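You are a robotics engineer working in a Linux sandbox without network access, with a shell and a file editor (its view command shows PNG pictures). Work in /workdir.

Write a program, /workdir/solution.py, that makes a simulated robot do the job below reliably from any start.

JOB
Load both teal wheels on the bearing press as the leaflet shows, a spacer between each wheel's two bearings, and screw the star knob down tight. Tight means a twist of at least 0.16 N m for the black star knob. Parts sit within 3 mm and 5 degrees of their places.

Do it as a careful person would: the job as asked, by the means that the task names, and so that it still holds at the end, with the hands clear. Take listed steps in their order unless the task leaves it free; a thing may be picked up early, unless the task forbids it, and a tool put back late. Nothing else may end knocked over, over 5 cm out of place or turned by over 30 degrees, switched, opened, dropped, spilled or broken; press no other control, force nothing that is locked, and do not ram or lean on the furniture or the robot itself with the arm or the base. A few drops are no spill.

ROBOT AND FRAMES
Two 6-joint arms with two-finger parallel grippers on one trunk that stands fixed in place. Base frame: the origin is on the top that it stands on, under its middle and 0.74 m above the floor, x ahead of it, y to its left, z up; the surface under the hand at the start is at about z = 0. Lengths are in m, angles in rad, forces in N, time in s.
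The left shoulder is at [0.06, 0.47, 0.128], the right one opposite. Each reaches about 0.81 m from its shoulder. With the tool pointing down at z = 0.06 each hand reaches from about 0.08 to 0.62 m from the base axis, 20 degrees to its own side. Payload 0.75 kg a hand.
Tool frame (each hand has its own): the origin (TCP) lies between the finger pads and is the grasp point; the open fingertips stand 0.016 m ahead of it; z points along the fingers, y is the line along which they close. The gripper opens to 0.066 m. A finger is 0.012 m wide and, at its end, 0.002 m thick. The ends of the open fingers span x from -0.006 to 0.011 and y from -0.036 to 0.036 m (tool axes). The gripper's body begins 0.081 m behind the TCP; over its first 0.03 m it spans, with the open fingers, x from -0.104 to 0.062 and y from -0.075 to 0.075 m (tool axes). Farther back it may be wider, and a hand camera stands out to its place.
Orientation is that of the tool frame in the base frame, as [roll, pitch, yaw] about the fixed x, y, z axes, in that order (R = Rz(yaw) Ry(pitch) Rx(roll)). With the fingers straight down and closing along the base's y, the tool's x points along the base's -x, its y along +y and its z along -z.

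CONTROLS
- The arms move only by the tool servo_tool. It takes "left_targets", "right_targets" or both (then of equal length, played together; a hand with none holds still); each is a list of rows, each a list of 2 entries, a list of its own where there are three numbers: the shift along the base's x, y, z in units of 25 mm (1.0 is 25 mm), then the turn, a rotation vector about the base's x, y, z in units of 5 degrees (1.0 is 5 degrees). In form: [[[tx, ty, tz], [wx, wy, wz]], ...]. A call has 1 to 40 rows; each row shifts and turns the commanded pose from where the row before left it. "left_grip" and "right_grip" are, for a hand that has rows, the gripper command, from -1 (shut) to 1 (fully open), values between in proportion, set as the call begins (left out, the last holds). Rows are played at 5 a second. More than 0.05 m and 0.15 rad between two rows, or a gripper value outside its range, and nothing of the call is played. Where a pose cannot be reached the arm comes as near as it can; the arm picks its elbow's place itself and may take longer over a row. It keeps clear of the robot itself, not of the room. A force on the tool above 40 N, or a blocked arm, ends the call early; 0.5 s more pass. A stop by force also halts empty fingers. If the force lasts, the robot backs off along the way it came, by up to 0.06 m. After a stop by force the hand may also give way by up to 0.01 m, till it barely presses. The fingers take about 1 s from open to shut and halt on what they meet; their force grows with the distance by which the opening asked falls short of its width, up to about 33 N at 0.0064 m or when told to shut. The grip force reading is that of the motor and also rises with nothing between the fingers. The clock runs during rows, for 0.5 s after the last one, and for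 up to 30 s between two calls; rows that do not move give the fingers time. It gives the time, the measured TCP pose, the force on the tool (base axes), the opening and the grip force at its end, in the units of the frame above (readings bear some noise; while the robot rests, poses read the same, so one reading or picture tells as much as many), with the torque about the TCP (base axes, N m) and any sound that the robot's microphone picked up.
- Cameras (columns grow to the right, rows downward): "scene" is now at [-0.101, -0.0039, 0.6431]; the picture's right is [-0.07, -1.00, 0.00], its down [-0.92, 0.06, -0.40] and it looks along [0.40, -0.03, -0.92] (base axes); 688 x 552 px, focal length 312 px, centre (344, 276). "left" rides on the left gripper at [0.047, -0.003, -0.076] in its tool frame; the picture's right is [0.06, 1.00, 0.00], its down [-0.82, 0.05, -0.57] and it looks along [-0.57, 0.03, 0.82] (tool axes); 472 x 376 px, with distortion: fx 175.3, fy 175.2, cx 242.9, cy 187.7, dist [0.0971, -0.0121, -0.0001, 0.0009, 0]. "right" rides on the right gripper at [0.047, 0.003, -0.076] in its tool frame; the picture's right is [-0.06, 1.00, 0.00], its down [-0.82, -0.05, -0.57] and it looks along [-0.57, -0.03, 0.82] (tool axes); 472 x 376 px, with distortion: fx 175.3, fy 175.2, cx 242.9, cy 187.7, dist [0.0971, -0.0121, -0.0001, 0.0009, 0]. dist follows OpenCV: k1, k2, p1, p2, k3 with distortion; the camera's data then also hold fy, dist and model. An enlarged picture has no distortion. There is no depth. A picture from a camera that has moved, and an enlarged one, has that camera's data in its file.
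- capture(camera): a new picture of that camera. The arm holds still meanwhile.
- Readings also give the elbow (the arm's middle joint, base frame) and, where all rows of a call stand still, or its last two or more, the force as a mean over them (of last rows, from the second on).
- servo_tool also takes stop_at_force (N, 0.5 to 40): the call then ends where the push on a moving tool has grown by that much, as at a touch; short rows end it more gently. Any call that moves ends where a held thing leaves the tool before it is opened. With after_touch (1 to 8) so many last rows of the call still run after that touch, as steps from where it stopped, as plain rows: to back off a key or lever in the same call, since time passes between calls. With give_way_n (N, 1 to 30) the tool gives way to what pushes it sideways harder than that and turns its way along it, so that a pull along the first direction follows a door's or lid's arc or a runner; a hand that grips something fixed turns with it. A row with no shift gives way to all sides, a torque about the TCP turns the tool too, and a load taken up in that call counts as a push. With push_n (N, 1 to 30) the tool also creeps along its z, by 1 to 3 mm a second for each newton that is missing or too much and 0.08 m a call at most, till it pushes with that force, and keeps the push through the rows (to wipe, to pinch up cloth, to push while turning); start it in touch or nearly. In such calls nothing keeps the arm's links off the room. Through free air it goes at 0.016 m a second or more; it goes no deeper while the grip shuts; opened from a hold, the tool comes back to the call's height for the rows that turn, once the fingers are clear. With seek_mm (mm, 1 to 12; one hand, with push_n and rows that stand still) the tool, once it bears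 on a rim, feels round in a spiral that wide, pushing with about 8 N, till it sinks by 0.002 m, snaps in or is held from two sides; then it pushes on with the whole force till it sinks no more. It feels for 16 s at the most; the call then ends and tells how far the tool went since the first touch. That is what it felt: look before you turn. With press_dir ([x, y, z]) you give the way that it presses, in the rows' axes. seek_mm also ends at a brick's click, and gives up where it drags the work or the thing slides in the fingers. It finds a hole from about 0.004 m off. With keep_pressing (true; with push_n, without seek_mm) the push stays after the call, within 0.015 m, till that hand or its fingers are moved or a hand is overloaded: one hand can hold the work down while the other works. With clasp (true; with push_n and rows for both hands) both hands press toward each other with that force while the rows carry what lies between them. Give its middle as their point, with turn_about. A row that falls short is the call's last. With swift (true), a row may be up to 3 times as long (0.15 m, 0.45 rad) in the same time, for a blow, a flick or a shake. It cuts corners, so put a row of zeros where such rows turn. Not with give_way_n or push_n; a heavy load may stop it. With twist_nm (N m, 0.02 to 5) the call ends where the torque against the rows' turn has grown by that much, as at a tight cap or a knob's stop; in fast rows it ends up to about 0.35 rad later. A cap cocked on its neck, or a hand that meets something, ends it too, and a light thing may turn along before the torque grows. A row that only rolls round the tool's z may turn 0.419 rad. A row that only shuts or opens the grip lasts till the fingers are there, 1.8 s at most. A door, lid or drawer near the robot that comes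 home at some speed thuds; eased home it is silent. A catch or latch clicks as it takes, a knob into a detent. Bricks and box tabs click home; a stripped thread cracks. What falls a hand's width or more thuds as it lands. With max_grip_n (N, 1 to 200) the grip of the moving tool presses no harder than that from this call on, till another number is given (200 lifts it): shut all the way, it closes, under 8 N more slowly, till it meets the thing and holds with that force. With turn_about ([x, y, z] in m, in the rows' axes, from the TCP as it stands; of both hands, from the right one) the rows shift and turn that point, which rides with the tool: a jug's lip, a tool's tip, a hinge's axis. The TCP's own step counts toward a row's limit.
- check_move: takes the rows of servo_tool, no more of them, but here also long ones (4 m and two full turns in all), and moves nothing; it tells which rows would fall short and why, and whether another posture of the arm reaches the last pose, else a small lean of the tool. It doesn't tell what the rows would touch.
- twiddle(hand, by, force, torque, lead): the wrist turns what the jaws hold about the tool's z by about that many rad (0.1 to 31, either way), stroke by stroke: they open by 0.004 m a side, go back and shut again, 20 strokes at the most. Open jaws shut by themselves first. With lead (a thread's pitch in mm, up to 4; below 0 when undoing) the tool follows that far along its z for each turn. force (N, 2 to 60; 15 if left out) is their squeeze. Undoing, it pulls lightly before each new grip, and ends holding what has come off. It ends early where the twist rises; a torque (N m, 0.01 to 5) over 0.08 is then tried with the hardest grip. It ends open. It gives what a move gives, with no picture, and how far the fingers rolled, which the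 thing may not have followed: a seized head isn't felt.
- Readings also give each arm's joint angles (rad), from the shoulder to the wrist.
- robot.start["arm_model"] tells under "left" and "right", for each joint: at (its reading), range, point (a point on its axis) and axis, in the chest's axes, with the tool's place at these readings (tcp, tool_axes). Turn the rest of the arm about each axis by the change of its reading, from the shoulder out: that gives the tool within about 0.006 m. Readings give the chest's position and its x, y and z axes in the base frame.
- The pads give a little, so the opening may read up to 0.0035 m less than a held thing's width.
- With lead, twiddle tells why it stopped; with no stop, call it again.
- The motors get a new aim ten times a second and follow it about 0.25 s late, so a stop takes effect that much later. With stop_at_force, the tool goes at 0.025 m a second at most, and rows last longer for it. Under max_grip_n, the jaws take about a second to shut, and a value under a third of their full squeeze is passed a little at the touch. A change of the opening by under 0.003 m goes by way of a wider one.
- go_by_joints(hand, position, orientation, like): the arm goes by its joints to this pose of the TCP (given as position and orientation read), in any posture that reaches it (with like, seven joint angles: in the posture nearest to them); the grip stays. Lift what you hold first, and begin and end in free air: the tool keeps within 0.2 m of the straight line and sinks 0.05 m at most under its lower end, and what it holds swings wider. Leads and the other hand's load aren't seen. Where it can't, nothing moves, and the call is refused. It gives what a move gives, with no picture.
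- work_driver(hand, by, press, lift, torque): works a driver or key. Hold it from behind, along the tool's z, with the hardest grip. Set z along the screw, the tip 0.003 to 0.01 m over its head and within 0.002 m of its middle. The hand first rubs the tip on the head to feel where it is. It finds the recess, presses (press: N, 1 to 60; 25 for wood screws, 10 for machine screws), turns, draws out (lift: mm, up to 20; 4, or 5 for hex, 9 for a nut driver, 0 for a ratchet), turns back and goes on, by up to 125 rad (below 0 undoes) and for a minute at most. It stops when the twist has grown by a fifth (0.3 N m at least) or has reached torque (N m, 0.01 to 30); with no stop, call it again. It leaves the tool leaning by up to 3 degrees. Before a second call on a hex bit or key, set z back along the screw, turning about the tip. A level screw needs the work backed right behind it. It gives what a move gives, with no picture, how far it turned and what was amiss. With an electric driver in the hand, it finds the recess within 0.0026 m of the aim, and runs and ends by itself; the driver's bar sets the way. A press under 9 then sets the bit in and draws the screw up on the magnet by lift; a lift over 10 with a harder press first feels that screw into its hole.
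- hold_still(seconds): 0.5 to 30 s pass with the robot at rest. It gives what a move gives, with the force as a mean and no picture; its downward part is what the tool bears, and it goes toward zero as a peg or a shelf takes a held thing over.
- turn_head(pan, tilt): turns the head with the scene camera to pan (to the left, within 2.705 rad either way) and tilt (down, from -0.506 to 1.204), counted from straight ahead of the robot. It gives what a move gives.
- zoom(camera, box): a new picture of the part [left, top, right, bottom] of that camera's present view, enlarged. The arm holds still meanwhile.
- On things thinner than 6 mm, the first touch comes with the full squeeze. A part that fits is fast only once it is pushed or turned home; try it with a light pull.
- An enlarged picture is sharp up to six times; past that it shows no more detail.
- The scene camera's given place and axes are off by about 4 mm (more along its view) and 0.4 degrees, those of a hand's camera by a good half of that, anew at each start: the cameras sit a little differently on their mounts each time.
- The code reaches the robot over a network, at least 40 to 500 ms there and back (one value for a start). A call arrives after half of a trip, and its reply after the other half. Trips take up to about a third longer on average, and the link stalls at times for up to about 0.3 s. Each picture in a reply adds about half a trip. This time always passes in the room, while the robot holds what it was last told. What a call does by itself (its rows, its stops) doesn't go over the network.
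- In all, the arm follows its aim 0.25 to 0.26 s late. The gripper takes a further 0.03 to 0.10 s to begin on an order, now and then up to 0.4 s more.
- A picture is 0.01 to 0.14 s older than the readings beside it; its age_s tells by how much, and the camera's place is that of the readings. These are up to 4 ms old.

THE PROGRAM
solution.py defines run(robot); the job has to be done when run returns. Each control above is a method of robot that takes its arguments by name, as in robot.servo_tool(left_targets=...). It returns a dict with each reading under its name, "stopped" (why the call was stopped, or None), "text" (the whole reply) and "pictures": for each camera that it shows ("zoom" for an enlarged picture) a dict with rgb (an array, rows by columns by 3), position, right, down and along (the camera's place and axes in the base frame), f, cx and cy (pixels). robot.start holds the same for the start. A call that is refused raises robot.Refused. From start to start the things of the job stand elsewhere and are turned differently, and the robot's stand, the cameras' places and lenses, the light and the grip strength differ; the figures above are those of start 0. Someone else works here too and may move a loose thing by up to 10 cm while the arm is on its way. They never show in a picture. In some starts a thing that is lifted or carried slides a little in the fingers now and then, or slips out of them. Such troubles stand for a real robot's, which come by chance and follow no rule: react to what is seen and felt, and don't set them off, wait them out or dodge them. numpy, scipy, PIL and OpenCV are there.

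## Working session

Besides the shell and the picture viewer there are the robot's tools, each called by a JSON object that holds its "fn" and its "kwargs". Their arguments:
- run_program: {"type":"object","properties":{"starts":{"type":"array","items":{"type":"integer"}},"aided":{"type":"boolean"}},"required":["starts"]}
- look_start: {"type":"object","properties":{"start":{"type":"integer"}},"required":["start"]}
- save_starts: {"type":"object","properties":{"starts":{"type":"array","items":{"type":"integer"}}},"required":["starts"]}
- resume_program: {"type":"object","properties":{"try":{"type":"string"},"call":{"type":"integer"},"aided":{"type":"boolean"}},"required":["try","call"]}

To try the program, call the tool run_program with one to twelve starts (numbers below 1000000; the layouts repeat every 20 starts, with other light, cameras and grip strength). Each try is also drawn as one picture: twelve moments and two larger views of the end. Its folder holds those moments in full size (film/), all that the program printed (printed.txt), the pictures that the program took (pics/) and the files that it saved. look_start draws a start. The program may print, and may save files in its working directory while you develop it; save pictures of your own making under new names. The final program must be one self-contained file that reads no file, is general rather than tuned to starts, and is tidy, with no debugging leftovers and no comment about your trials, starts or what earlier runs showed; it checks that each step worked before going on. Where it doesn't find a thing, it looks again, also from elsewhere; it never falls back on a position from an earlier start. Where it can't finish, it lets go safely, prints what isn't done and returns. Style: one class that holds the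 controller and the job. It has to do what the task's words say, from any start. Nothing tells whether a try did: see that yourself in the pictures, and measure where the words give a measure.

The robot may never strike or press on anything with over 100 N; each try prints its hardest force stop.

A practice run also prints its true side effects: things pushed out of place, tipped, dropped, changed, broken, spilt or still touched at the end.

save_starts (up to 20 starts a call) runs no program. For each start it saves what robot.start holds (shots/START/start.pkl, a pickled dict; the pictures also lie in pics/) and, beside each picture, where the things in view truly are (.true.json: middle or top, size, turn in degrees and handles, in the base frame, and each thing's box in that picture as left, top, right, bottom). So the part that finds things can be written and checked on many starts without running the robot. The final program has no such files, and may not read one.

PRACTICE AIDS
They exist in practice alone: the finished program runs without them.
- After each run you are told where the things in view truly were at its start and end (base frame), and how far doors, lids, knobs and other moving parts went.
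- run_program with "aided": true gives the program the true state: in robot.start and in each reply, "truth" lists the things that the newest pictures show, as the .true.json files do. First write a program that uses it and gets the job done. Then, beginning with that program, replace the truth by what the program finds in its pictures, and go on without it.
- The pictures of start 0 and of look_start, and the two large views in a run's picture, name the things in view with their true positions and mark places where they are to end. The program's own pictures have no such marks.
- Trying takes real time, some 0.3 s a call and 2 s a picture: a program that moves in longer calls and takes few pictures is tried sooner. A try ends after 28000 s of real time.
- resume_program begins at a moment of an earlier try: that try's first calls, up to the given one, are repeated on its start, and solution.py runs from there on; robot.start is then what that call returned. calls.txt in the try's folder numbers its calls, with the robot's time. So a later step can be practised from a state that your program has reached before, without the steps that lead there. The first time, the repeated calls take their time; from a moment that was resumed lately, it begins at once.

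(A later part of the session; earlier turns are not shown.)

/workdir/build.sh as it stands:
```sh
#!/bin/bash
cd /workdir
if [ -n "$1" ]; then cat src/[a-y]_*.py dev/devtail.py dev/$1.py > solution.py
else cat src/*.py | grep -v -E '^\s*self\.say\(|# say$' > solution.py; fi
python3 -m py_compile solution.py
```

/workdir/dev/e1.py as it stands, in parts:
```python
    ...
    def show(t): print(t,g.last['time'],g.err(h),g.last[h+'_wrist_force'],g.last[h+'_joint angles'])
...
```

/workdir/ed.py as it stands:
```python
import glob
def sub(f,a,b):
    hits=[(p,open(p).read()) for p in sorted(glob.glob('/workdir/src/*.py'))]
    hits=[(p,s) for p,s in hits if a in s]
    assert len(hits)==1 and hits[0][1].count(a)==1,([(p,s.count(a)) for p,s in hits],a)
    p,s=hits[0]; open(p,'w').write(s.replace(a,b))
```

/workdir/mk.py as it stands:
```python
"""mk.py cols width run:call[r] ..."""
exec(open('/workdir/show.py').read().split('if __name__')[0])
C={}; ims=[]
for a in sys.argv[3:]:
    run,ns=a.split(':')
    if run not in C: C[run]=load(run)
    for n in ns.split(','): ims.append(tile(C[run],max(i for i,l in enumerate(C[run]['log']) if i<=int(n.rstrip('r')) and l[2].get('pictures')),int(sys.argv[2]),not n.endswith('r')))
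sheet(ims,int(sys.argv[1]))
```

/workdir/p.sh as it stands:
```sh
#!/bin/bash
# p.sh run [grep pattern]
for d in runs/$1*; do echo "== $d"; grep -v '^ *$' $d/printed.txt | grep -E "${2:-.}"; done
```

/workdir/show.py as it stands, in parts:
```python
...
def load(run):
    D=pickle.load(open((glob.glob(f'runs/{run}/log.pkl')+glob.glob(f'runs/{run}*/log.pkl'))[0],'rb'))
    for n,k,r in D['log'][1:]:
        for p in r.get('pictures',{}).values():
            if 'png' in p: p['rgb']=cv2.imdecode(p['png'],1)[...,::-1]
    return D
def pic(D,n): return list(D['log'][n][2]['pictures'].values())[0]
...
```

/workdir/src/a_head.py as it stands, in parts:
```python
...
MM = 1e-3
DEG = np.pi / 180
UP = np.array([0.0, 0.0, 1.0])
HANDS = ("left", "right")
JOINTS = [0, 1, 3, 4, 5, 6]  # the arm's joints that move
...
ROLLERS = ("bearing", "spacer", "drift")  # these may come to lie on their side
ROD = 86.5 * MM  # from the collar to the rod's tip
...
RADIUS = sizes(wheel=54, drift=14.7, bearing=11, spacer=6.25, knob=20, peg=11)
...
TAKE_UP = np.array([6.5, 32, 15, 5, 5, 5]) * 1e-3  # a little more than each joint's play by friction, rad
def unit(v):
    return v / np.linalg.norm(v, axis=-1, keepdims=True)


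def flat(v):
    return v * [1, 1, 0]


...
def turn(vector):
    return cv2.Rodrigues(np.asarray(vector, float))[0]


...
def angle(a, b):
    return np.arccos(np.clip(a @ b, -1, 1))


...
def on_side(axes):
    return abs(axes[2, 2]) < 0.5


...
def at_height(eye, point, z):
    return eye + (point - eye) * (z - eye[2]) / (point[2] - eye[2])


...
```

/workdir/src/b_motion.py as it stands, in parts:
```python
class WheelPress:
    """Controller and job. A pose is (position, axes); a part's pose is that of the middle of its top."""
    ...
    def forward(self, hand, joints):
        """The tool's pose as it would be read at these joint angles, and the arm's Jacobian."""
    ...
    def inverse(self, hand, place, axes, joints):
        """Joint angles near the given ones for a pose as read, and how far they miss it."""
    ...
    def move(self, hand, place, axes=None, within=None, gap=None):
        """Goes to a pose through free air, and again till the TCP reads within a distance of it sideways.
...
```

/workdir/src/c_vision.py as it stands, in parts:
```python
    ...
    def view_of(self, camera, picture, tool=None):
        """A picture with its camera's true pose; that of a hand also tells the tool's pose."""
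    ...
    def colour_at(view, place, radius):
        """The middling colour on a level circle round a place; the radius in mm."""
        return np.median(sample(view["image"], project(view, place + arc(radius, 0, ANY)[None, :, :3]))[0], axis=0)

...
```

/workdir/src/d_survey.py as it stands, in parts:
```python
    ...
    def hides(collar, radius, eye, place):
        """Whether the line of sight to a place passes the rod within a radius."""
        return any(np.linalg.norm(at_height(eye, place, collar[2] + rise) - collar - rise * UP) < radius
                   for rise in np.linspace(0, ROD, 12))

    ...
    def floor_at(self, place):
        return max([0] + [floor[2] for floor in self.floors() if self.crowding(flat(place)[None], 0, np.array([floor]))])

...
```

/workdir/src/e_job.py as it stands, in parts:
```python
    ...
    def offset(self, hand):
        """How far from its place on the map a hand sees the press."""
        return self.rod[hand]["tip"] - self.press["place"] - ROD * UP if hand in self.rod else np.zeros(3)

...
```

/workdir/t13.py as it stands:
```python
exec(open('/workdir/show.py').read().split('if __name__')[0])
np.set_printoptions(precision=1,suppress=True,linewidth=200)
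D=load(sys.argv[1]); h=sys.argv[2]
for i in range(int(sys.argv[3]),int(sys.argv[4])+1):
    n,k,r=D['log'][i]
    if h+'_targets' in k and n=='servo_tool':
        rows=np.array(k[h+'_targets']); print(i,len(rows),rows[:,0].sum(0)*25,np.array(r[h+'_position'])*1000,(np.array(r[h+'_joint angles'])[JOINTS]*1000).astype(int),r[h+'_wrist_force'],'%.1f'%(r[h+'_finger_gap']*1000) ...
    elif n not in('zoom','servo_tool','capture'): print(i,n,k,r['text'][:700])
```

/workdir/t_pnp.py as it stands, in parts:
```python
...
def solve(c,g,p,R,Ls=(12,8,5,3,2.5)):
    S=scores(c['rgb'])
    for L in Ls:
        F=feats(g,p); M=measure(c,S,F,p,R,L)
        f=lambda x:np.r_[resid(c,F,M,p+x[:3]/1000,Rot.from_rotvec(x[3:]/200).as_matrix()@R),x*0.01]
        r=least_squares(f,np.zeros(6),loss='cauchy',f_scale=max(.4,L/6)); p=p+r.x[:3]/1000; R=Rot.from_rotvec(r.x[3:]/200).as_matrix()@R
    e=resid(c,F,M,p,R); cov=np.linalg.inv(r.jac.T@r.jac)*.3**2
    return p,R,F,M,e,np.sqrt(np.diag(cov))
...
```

```bash
cd /workdir && python3 t13.py 047_start249 right 404 430 | grep -v check_move; ./p.sh 047_start249 'rod \[|  tip \[.*\] [0-9.]+$' | cut -c1-80 | head -50; python3 mk.py 4 400 047_start249:406,411,411r,415,418,430r,442r,448,481,485,519,519r
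```

```text
404 5 [0. 0. 0.] [ 325.6 -319.4   40.9] [  522    51  2182   -14   939 -2121] [2.7, 2.3, 4.9] 35.3 
405 8 [-0. -0. 50.] [ 323.2 -321.5   81.4] [  520   -26  2115   -12  1101 -2126] [0.4, 0.3, -6.2] 35.3 
407 7 [ -0.   -0.  118.6] [ 327.1 -319.8  199.7] [  518  -136  1820   -10  1506 -2131] [1.6, 1.8, -4.5] 35.3 
408 12 [-74.7 298.6 -20.6] [252.4 -22.  183. ] [ 1162   517   977     5  1705 -2599] [-5.5, -10.8, -4.2] 34.6 
409 8 [ -5.2  -1.6 -21. ] [249.  -22.6 164.2] [ 1168   482  1096     9  1595 -2599] [-0.3, 1.6, 2.7] 34.6 
410 8 [-1.9 -1.   4.7] [247.3 -24.4 169.8] [ 1169   468  1100     7  1599 -2601] [0.4, 0.8, 3.2] 34.6 
412 8 [ 27.   23.2 -14.6] [276.1  -0.3 148.2] [ 1138   628   902     5  1646 -2630] [7.4, 14.3, 6.9] 34.1 
413 7 [-1.9 -0.6  6.7] [276.   -0.4 148.2] [ 1138   621   913     3  1637 -2635] [10.4, 20.5, 2.5] 34.0 
414 7 [-1.8 -0.5  6.7] [275.2  -0.7 148.8] [ 1138   623   909     5  1642 -2628] [12.3, 23.0, -1.3] 34.0 
415 7 [-1.  -0.2  6.1] [269.7  -1.7 158.8] [ 1147   602   911     9  1655 -2627] [6.4, 14.6, 2.1] 34.0 
417 7 [ 4.8  1.1 -2.7] [274.5  -0.9 156.5] [ 1138   616   897    12  1658 -2632] [6.5, 14.8, 3.2] 34.0 
419 8 [ -0.   -0.  -14.4] [273.9  -0.7 152.5] [ 1138   593   948    12  1607 -2630] [4.8, 11.2, 7.7] 34.0 
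420 5 [0. 0. 0.] [268.9   6.3 146.5] [ 1154   595   963     9  1569 -2615] [-1.9, -5.6, -3.3] 34.0 stopped in row 5 (righ
421 40 [-0.   0.  -0.9] [271.3   7.2 146.6] [1141  621  918   33 1607 2131] [1.5, 2.1, 0.9] 34.0 
422 4 [-0.   0.  -0.1] [271.9   7.5 146.6] [1140  613  934   33 1590 2609] [1.5, 2.5, -0.6] 34.0 
423 5 [0. 0. 0.] [270.6   7.6 146.6] [1143  613  934   33 1590 2611] [1.4, 0.8, 0.0] 66.1 
424 4 [-0.  -0.  53.4] [270.    7.1 203.9] [1143  648  681   33 1805 2620] [-6.3, -13.6, -5.7] 66.1 
425 40 [ 0.  -0.   0.9] [269.4   9.7 191. ] [ 1162   660   702    -7  1785 -2136] [-0.6, 0.2, -3.5] 66.1 
426 4 [ 0.  -0.   0.1] [268.8   9.3 193.3] [ 1157   653   707     9  1782 -2618] [-2.0, -2.4, -4.0] 66.1 
427 2 [ 12.2  -4.6 -10.1] [280.5   2.9 193.9] [ 1133   698   623     2  1857 -2635] [-6.6, -13.4, -5.3] 66.1 
428 7 [ -5.1  -0.6 -12.9] [278.3   3.4 167.6] [ 1136   668   768     5  1749 -2637] [7.7, 17.0, 3.7] 66.1 
429 7 [-2.2 -2.2  9.3] [276.9   1.3 178.2] [ 1136   641   778     7  1745 -2637] [7.2, 16.2, 4.5] 66.1 
== runs/047_start249
[18 32s]   tip [-0.9  6. ] 0.81
[18 32s]   tip [-1.3 -8.1] 0.13
[21 36s]   tip [-2.4  6.3] 0.76
[21 36s]   tip [ 4.4 12.9] 0.18
[21 36s] left rod [263.46  -8.22 130.1 ] [4.1  0.92 0.22]
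[26 48s]   tip [1.7 2. ] 0.73
[26 48s]   tip [-17.8  -4.8] 0.63
[29 52s]   tip [1.3 1.3] 0.61
[29 52s]   tip [15.7  3.7] 0.12
[29 52s] right rod [278.26  -0.23 126.86] [ 1.12 -0.97  0.43]
[46 82s]   tip [-1.2  0.6] 0.75
[56 100s]   tip [ 0.  -0.1] 0.75
[77 130s]   tip [-0.2  0.1] 0.78
[88 151s]   tip [ 0.  -0.3] 0.75
[111 183s]   tip [ 0.3 -0.2] 0.59
[125 211s]   tip [-0.1 -0.2] 0.75
[144 241s]   tip [ 0.  -0.2] 0.72
[154 260s]   tip [0.4 0. ] 0.77
[182 313s]   tip [0.4 0.1] 0.73
[191 329s]   tip [-0.1 -0.2] 0.74
[216 364s]   tip [-2.5 -0.3] 0.74
[240 412s]   tip [-1.7 -0.9] 0.72
[253 434s]   tip [-0.8  0.4] 0.71
[271 462s]   tip [-0.5 -0.1] 0.68
[283 482s]   tip [ 0.3 -0.1] 0.76
[306 514s]   tip [0.2 0.4] 0.51
[317 534s]   tip [ 0.2 -0.5] 0.66
[338 563s]   tip [ 0.  -0.5] 0.67
[350 581s]   tip [0.3 0.1] 0.67
[381 646s]   tip [1.7 0.8] 0.75
[390 660s]   tip [-0.1 -0.2] 0.79
[411 691s]   tip [-2.3  1.7] 0.49
[430 749s] knob on rod [ 4.9   6.47 30.69] 0.27
[442 764s] knob on rod [ 4.04  3.5  25.1 ] 0.35
[471 824s] knob on rod [ 4.23  3.61 22.36] 0.40
[506 886s] knob on rod [ 5.02  6.32 30.5 ] 0.30
[633 1064s] knob on rod [ 3.71  3.42 25.33] 0.32
[668 1131s] knob on rod [0.54 4.36 8.9 ] 0.33
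[702 1194s] knob on rod [ 4.41  3.73 22.59] 0.34
[735 1260s] knob on rod [-13.46  -4.76   8.57] 0.29
```

View /workdir/m.png

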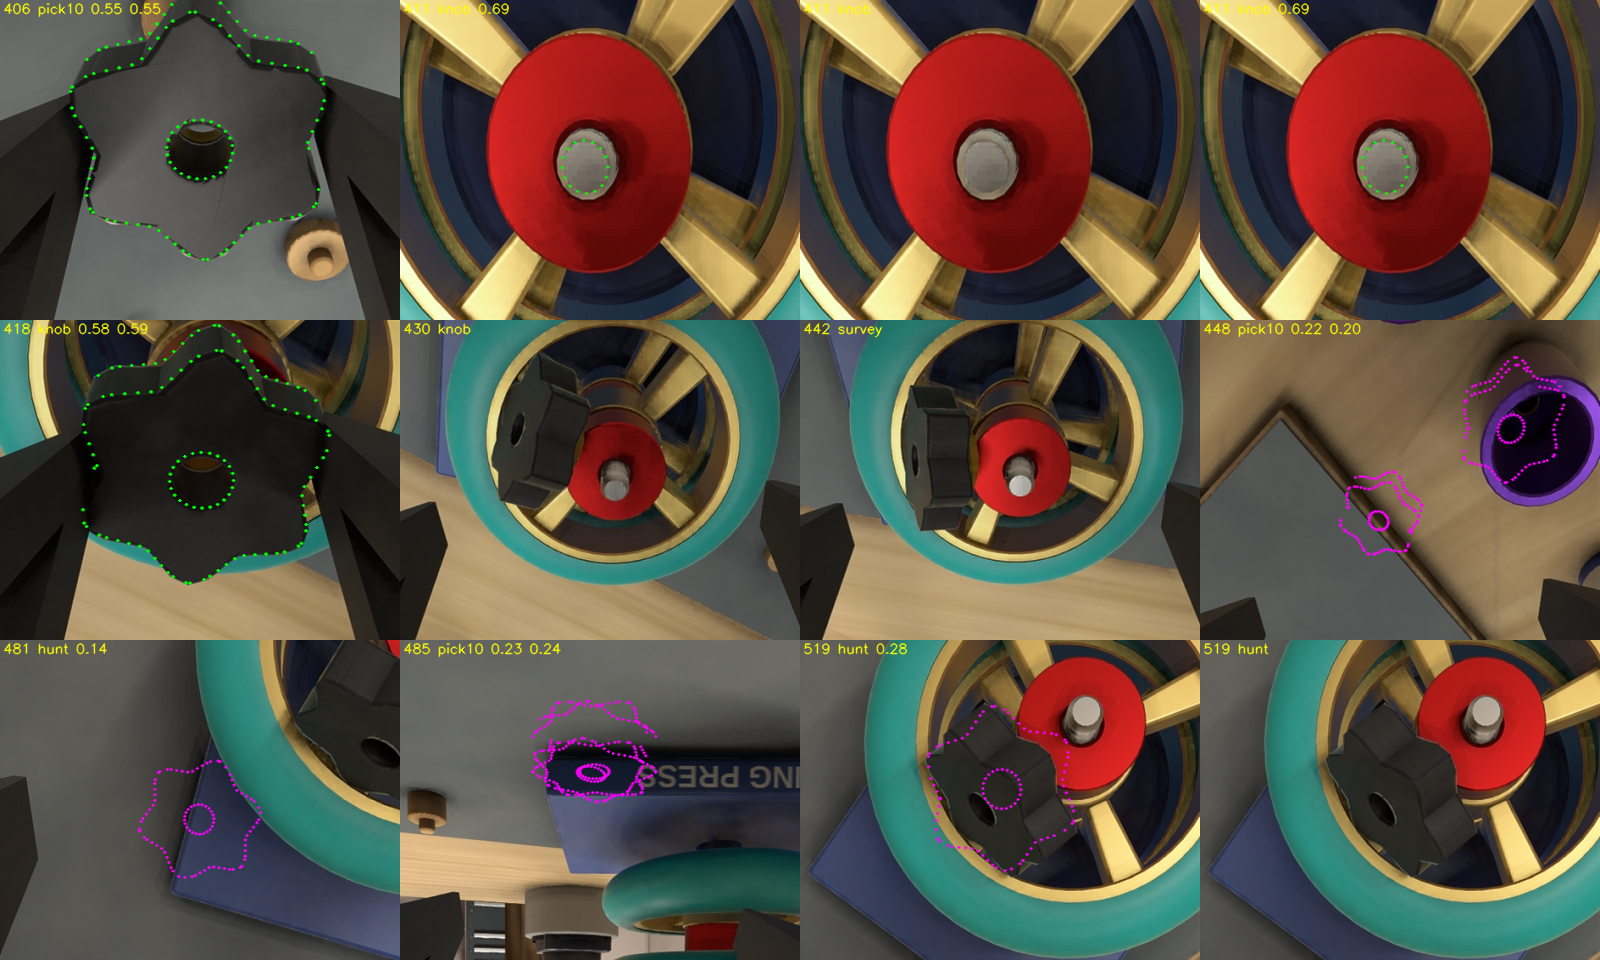

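```bash
cd /workdir && cat > t41.py <<'E'
exec(open('/workdir/show.py').read().split('if __name__')[0])
np.set_printoptions(precision=1,suppress=True,linewidth=200)
for run in sys.argv[1:]:
    D=pickle.load(open(f'runs/{run}/log.pkl','rb'))
    class R: start=D['log'][0][2]
    g=WheelPress(R); side={h:1 for h in HANDS}; out=[]; errs=[]
    for i,(n,k,r) in enumerate(D['log']):
        for h in HANDS:
            if n=='servo_tool' and h+'_targets' in k:
                rows=np.array(k[h+'_targets'])
                if len(rows)>=7 and abs(rows[-1]).max()<1e-9 and abs(rows[-5]).max()<1e-3 and abs(rows[-4]).max()>1e-3:
                    p,A,_=g.forward(h,r['aim'][h]); p=p+rows[:,0].sum(0)*.025
                    for w in rows[:,1]: A=turn(w*5*DEG)@A
                    q=g.inverse(h,p,A,np.array(r[h+'_joint angles'])[JOINTS])[0]
                    de=np.linalg.solve(g.forward(h,q)[2],[0,0,-1,0,0,0]); s=1 if de[1]>-.2 else -1
                    e=(np.array(r[h+'_joint angles'])[JOINTS]-q)*1000; dz=(r[h+'_position'][2]-p[2])*1000
                    if s!=side[h]: out.append('%d:%+d j2 %+.0f z %+.0f'%(i,s,e[1],dz))
                    elif dz<-5: errs.append('%d:%s %.0f'%(i,r['tag'],dz))
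                    side[h]=s
    print(run,' | '.join(out)); print('   low without flip',errs)
E
python3 t41.py $(cd runs; ls -d 04[5-7]*); ./p.sh 04 '\] seek' | grep seek
```

```text
045_start6416 463:-1 j2 +13 z -5 | 532:+1 j2 -29 z +12 | 536:-1 j2 +34 z -17 | 540:+1 j2 -40 z +15 | 560:-1 j2 +86 z -9
   low without flip ['464:knob -8', '480:knob -11']
045_start9187 
   low without flip ['20:rod -5', '425:put5 -5']
046_start213 
   low without flip ['415:knob -9']
046_start221 
   low without flip ['112:put2 -5']
046_start6416 
   low without flip ['327:put7 -5', '444:set -9']
046_start9187 409:-1 j2 +51 z -26 | 414:+1 j2 -35 z +14 | 480:-1 j2 +53 z -11
   low without flip ['285:put7 -5']
047_start249 412:-1 j2 +16 z -7 | 446:+1 j2 -43 z +16 | 468:-1 j2 +42 z -18 | 637:+1 j2 -48 z +16 | 666:-1 j2 +59 z -17 | 672:+1 j2 -47 z +18 | 700:-1 j2 +42 z -17 | 706:+1 j2 -48 z +17 | 733:-1 j2 +54 z -17
   low without flip ['413:knob -7', '414:knob -6', '428:knob -9']
047_start251 464:-1 j2 +27 z -9 | 483:+1 j2 -39 z +13 | 548:-1 j2 +90 z -8
   low without flip ['465:knob -5', '478:knob -7']
047_start253 
   low without flip ['324:put7 -5']
047_start255 384:-1 j2 +25 z -7 | 402:+1 j2 -31 z +11 | 471:-1 j2 +89 z -9
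   low without flip ['385:knob -10', '397:knob -10']
[406 691s] seek [-0.2 -0.2 -1.3] sunk -2.4 found at [  2.64   2.07 -18.44]
[424 839s] seek [-0.1 -0.3 -1.3] sunk 2.7 found at [  0.16   1.48 -13.33]
[429 754s] seek [ 0.5  0.7 -1.7] sunk 1.7 found at [  1.71  -0.3  -14.34]
[543 1187s] seek [ 0.1  0.3 -1.4] sunk 3.6 found at [  1.22   0.92 -12.42]
[446 748s] seek [ 3.6  0.4 -3.6] sunk 1.3 found at [  3.58   1.81 -14.72]
[420 843s] seek [ 1.8  1.3 -2.6] sunk 5.4 found at [  2.94  -0.58 -10.59]
[441 910s] seek [ 0.8  1.1 -1.8] sunk 3.2 found at [  2.41  -1.58 -12.82]
[375 680s] seek [ 0.6  0.5 -0.8] sunk 0.4 found at [  1.18   0.67 -15.6 ]
[400 693s] seek [ 2.1 -2.1 -5.7] sunk 2.9 found at [  0.84   2.66 -13.07]
[433 800s] seek [ 0.5 -2.2 -2.1] sunk 1.9 found at [  3.54  -1.26 -14.08]
[467 908s] seek [ 0.8  0.  -1.6] sunk 3.5 found at [  1.33   0.01 -12.49]
[432 750s] seek [ 1.6  1.4 -2.1] sunk 1.0 found at [  3.28  -0.46 -15.05]
[512 890s] seek [ 0.4  0.4 -1.3] sunk -2.9 found at [  0.84  -2.03 -18.93]
[464 857s] seek [-0.2 -1.7 -1.1] sunk 3.7 found at [  2.83   0.08 -12.34]
[663 1119s] seek [-0.4  2.3 -3.5] sunk 4.2 found at [  2.14  -1.65 -11.84]
[472 858s] seek [-0.2  0.1 -3.6] sunk 0.5 found at [ -0.47  -0.34 -15.5 ]
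[407 756s] seek [ 0.9  0.8 -1.7] sunk 2.1 found at [  2.32   0.64 -13.86]
[416 822s] seek [ 1.5  1.6 -1.4] sunk 3.3 found at [  2.9   -1.14 -12.74]
[483 929s] seek [ 0.3 -0.7 -1.9] sunk 0.8 found at [  1.26  -0.32 -15.17]
[401 702s] seek [ 0.1 -0.2 -1.3] sunk 1.2 found at [  1.41   0.94 -14.78]
[420 720s] seek [-5.  7. -6.] sunk 1.3 found at [ -0.03  -8.37 -14.69]
[470 840s] seek [ 0.2 -2.1 -1.9] sunk 5.7 found at [  2.84  -0.62 -10.35]
[450 701s] seek [ 0.  -0.2 -0.9] sunk 2.6 found at [ -0.49   1.16 -13.4 ]
[389 627s] seek [ 1.7  1.6 -4. ] sunk 6.2 found at [ 2.69  0.08 -9.83]
```

```bash
cd /workdir && cp -r src src_047 && cat > patch47.py <<'E'
from ed import sub
sub('', '''        self.command = {}  # the axes of that command
''', '''        self.command = {}  # the axes of that command
        self.turning = {hand: np.ones(6) for hand in HANDS}  # the way each joint is to turn last, for that to hold
''')
sub('', '''        back = TAKE_UP * np.where(descent > -0.2, 1, -1)
''', '''        turning = np.where(descent > -0.2 - 0.15 * self.turning[hand], 1, -1)
        self.aim[hand] = self.aim[hand] + 0.45 * TAKE_UP * (self.turning[hand] - turning)
        self.turning[hand], back = turning, TAKE_UP * turning
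''')
sub('', '''        place = tip + over - axes @ self.hold[0]
        for _ in range(6):
''', '''        place = tip + over - axes @ self.hold[0]
        self.move(hand, place + 0.008 * UP, axes, 3 * MM)
        for _ in range(6):
''')
sub('', '''            if went[2] < -2 * MM or np.linalg.norm(flat(went)) < 3 * MM:
''', '''            if np.linalg.norm(flat(went)) < (4.5 if went[2] < -2 * MM else 3) * MM:  # else it has slid off
''')
sub('', '''        floor = self.floor_at(middle - offset) + offset[2]
        if kind in ROLLERS and on_side(axes):
            middle = at_height(eye, middle, floor + RADIUS[kind])
            colour = self.colour_at(view, middle, 2)
            if share < 0.62 or kind != "drift" and np.ptp(colour) > 0.35 * colour.max():
                return None
''', '''        if kind == "knob" and (angle(axes[:, 2], unit(eye - place)) > 60 * DEG or coloured(self.colour_at(view, place, 9))):
            return None
        floor = self.floor_at(middle - offset) + offset[2]
        if kind in ROLLERS and on_side(axes):
            middle = at_height(eye, middle, floor + RADIUS[kind])
            if share < 0.62 or kind != "drift" and coloured(self.colour_at(view, middle, 2)):
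                return None
''')
sub('', '''def crossing(rays):''', '''def coloured(rgb):
    return np.ptp(rgb) > 0.35 * rgb.max()


def crossing(rays):''')
sub('', '''                   for rise in np.linspace(0, ROD, 12))
''', '''                   for rise in np.linspace(np.clip((place - collar)[2] - 0.02, 0, ROD), ROD, 12))
''')
E
python3 patch47.py && ./build.sh x8 && cat > t42.py <<'E'
exec(open('/workdir/show.py').read().split('if __name__')[0])
import re
np.set_printoptions(precision=2,suppress=True,linewidth=200)
for run in sys.argv[1:]:
    D=load(run)
    class R: start=D['log'][0][2]
    g=WheelPress(R); g.say=lambda *a:0
    for l in open(f'runs/{run}/printed.txt'):
        m=re.match(r'\[(\d+) .*examine knob \[(.*?)\] tilt \[(.*?)\] (\S+)',l)
        if not m or float(m[4])<.5: continue
        n=int(m[1]); r=D['log'][n][2]
        if r['tag'] not in('hunt','pick10'): continue
        g.__dict__.update(pickle.loads(r['snap'])); h=D['log'][n][1]['camera']; v=g.view_of(h,pic(D,n))
        p=np.array(m[2].split(),float)*MM; t=np.array(m[3].split(),float)*DEG; z=np.r_[t,np.sqrt(1-t@t)]
        c=g.colour_at(v,p,9)
        print(run,n,m[4],p*1000,'slant %.0f'%(angle(z,unit(v['eye']-p))/DEG),c,'%.2f'%(np.ptp(c)/c.max()),'hides',g.hides(g.press['place']+g.offset(h),.01,v['eye'],p-.008*z))
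E
python3 t42.py $(cd runs; ls -d 04[5-7]*)
```

```text
Traceback (most recent call last):
  File "/workdir/t42.py", line 13, in <module>
    g.__dict__.update(pickle.loads(r['snap'])); h=D['log'][n][1]['camera']; v=g.view_of(h,pic(D,n))
                                                                              ~~~~~~~~~^^^^^^^^^^^^
  File "<string>", line 454, in view_of
ValueError: matmul: Input operand 1 does not have enough dimensions (has 0, gufunc core with signature (n?,k),(k,m?)->(n?,m?) requires 1)
```

```bash
cd /workdir && ls && cat build.sh && wc -l src/*.py solution.py && ls runs | tail -12
```

```text
__pycache__
build.sh
dev
ed.py
looks.pkl
m.png
m1.png
mk.py
mont.py
p.sh
patch40.py
patch41.py
patch42.py
patch43.py
patch44.py
patch45.py
patch46.py
patch47.py
pics
plot.py
res.py
runs
shots
show.py
solution.py
solution_044.py
src
src_033
src_038
src_039
src_042
src_044
src_047
src_old
start0
t1.py
t10.py
t11.py
t12.py
t13.py
t14.py
t15.py
t16.py
t17.py
t18.py
t19.py
t2.py
t20.py
t21.py
t22.py
t23.py
t24.py
t25.py
t26.py
t27.py
t28.py
t29.py
t3.py
t30.py
t31.py
t32.py
t33.py
t34.py
t35.py
t36.py
t37.py
t38.py
t39.py
t4.py
t40.py
t41.py
t42.py
t5.py
t6.py
t7.py
t8.py
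t9.py
t_pnp.py
t_truth.py
#!/bin/bash
cd /workdir
if [ -n "$1" ]; then cat src/[a-y]_*.py dev/devtail.py dev/$1.py > solution.py
else cat src/*.py | grep -v -E '^\s*self\.say\(|# say$' > solution.py; fi
python3 -m py_compile solution.py
   194 src/a_head.py
   245 src/b_motion.py
   242 src/c_vision.py
   175 src/d_survey.py
   452 src/e_job.py
   200 src/f_work.py
     4 src/z_run.py
  1559 solution.py
  3071 total
044_start7302
044_start9187
045_start6416
045_start9187
046_start213
046_start221
046_start6416
046_start9187
047_start249
047_start251
047_start253
047_start255
```

```bash
cd /workdir && cat patch47.py && cat t42.py
```

```text
from ed import sub
sub('', '''        self.command = {}  # the axes of that command
''', '''        self.command = {}  # the axes of that command
        self.turning = {hand: np.ones(6) for hand in HANDS}  # the way each joint is to turn last, for that to hold
''')
sub('', '''        back = TAKE_UP * np.where(descent > -0.2, 1, -1)
''', '''        turning = np.where(descent > -0.2 - 0.15 * self.turning[hand], 1, -1)
        self.aim[hand] = self.aim[hand] + 0.45 * TAKE_UP * (self.turning[hand] - turning)
        self.turning[hand], back = turning, TAKE_UP * turning
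''')
sub('', '''        place = tip + over - axes @ self.hold[0]
        for _ in range(6):
''', '''        place = tip + over - axes @ self.hold[0]
        self.move(hand, place + 0.008 * UP, axes, 3 * MM)
        for _ in range(6):
''')
sub('', '''            if went[2] < -2 * MM or np.linalg.norm(flat(went)) < 3 * MM:
''', '''            if np.linalg.norm(flat(went)) < (4.5 if went[2] < -2 * MM else 3) * MM:  # else it has slid off
''')
sub('', '''        floor = self.floor_at(middle - offset) + offset[2]
        if kind in ROLLERS and on_side(axes):
            middle = at_height(eye, middle, floor + RADIUS[kind])
            colour = self.colour_at(view, middle, 2)
            if share < 0.62 or kind != "drift" and np.ptp(colour) > 0.35 * colour.max():
                return None
''', '''        if kind == "knob" and (angle(axes[:, 2], unit(eye - place)) > 60 * DEG or coloured(self.colour_at(view, place, 9))):
            return None
        floor = self.floor_at(middle - offset) + offset[2]
        if kind in ROLLERS and on_side(axes):
            middle = at_height(eye, middle, floor + RADIUS[kind])
            if share < 0.62 or kind != "drift" and coloured(self.colour_at(view, middle, 2)):
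                return None
''')
sub('', '''def crossing(rays):''', '''def coloured(rgb):
    return np.ptp(rgb) > 0.35 * rgb.max()


def crossing(rays):''')
sub('', '''                   for rise in np.linspace(0, ROD, 12))
''', '''                   for rise in np.linspace(np.clip((place - collar)[2] - 0.02, 0, ROD), ROD, 12))
''')
exec(open('/workdir/show.py').read().split('if __name__')[0])
import re
np.set_printoptions(precision=2,suppress=True,linewidth=200)
for run in sys.argv[1:]:
    D=load(run)
    class R: start=D['log'][0][2]
    g=WheelPress(R); g.say=lambda *a:0
    for l in open(f'runs/{run}/printed.txt'):
        m=re.match(r'\[(\d+) .*examine knob \[(.*?)\] tilt \[(.*?)\] (\S+)',l)
        if not m or float(m[4])<.5: continue
        n=int(m[1]); r=D['log'][n][2]
        if r['tag'] not in('hunt','pick10'): continue
        g.__dict__.update(pickle.loads(r['snap'])); h=D['log'][n][1]['camera']; v=g.view_of(h,pic(D,n))
        p=np.array(m[2].split(),float)*MM; t=np.array(m[3].split(),float)*DEG; z=np.r_[t,np.sqrt(1-t@t)]
        c=g.colour_at(v,p,9)
        print(run,n,m[4],p*1000,'slant %.0f'%(angle(z,unit(v['eye']-p))/DEG),c,'%.2f'%(np.ptp(c)/c.max()),'hides',g.hides(g.press['place']+g.offset(h),.01,v['eye'],p-.008*z))
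```

```bash
cd /workdir && python3 t42.py $(cd runs; ls -d 04[67]*) 2>&1 | tail -60
```

```text
046_start213 389 0.65 [ 280.32 -335.34   35.1 ] slant 16 [0.24 0.23 0.22] 0.10 hides False
046_start221 396 0.75 [ 283.62 -339.29   35.91] slant 19 [0.29 0.27 0.27] 0.08 hides False
046_start6416 426 0.69 [ 273.91 -287.94   36.75] slant 18 [0.2  0.19 0.18] 0.12 hides False
046_start6416 455 0.63 [355.1   22.36  29.55] slant 14 [0.31 0.29 0.29] 0.07 hides False
046_start9187 386 0.68 [ 314.59 -347.51   37.03] slant 20 [0.25 0.23 0.22] 0.11 hides False
047_start249 397 0.70 [ 325.74 -318.86   34.61] slant 12 [0.23 0.2  0.2 ] 0.12 hides False
047_start249 448 0.86 [ 462.59 -420.48   -0.77] slant 90 [0.34 0.32 0.28] 0.18 hides False
047_start249 481 0.65 [294.09  45.88  21.44] slant 90 [0.17 0.17 0.22] 0.21 hides False
047_start249 485 0.67 [298.03  56.25   9.  ] slant 90 [0.06 0.08 0.1 ] 0.40 hides False
047_start249 519 0.55 [251.96  12.67 128.09] slant 66 [0.14 0.13 0.12] 0.13 hides False
047_start249 639 0.83 [ 463.78 -428.89   12.27] slant 90 [0.31 0.29 0.25] 0.18 hides False
047_start249 647 0.66 [ 465.   -431.13   15.9 ] slant 90 [0.42 0.36 0.3 ] 0.28 hides False
047_start249 654 0.86 [ 461.34 -419.99  -13.07] slant 90 [0.32 0.31 0.27] 0.16 hides False
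047_start249 674 0.76 [ 396.72 -429.59   12.28] slant 89 [0.33 0.31 0.26] 0.22 hides False
047_start249 681 0.66 [ 396.81 -432.21   15.77] slant 90 [0.46 0.38 0.33] 0.28 hides False
047_start249 688 0.81 [ 399.8  -414.86  -19.21] slant 90 [0.29 0.28 0.23] 0.20 hides False
047_start249 708 0.65 [ 480.66 -430.66   18.19] slant 89 [0.33 0.28 0.22] 0.32 hides False
047_start249 715 0.66 [ 486.31 -427.47   19.88] slant 90 [0.4  0.34 0.29] 0.28 hides False
047_start249 745 0.65 [294.89  46.91  14.07] slant 90 [0.17 0.18 0.22] 0.21 hides False
047_start249 749 0.66 [327.94  43.15  14.22] slant 90 [0.14 0.13 0.13] 0.05 hides False
047_start251 406 0.72 [ 312.   -324.18   25.56] slant 2 [0.23 0.21 0.21] 0.11 hides False
047_start251 436 0.86 [130.22 -55.65  25.12] slant 18 [0.22 0.2  0.2 ] 0.10 hides False
047_start251 444 0.85 [130.92 -55.6   26.07] slant 16 [0.26 0.24 0.23] 0.11 hides False
047_start253 418 0.73 [ 281.13 -336.43   36.17] slant 18 [0.25 0.23 0.22] 0.09 hides False
047_start255 372 0.71 [ 265.93 -301.36   36.83] slant 13 [0.22 0.21 0.2 ] 0.09 hides False
```

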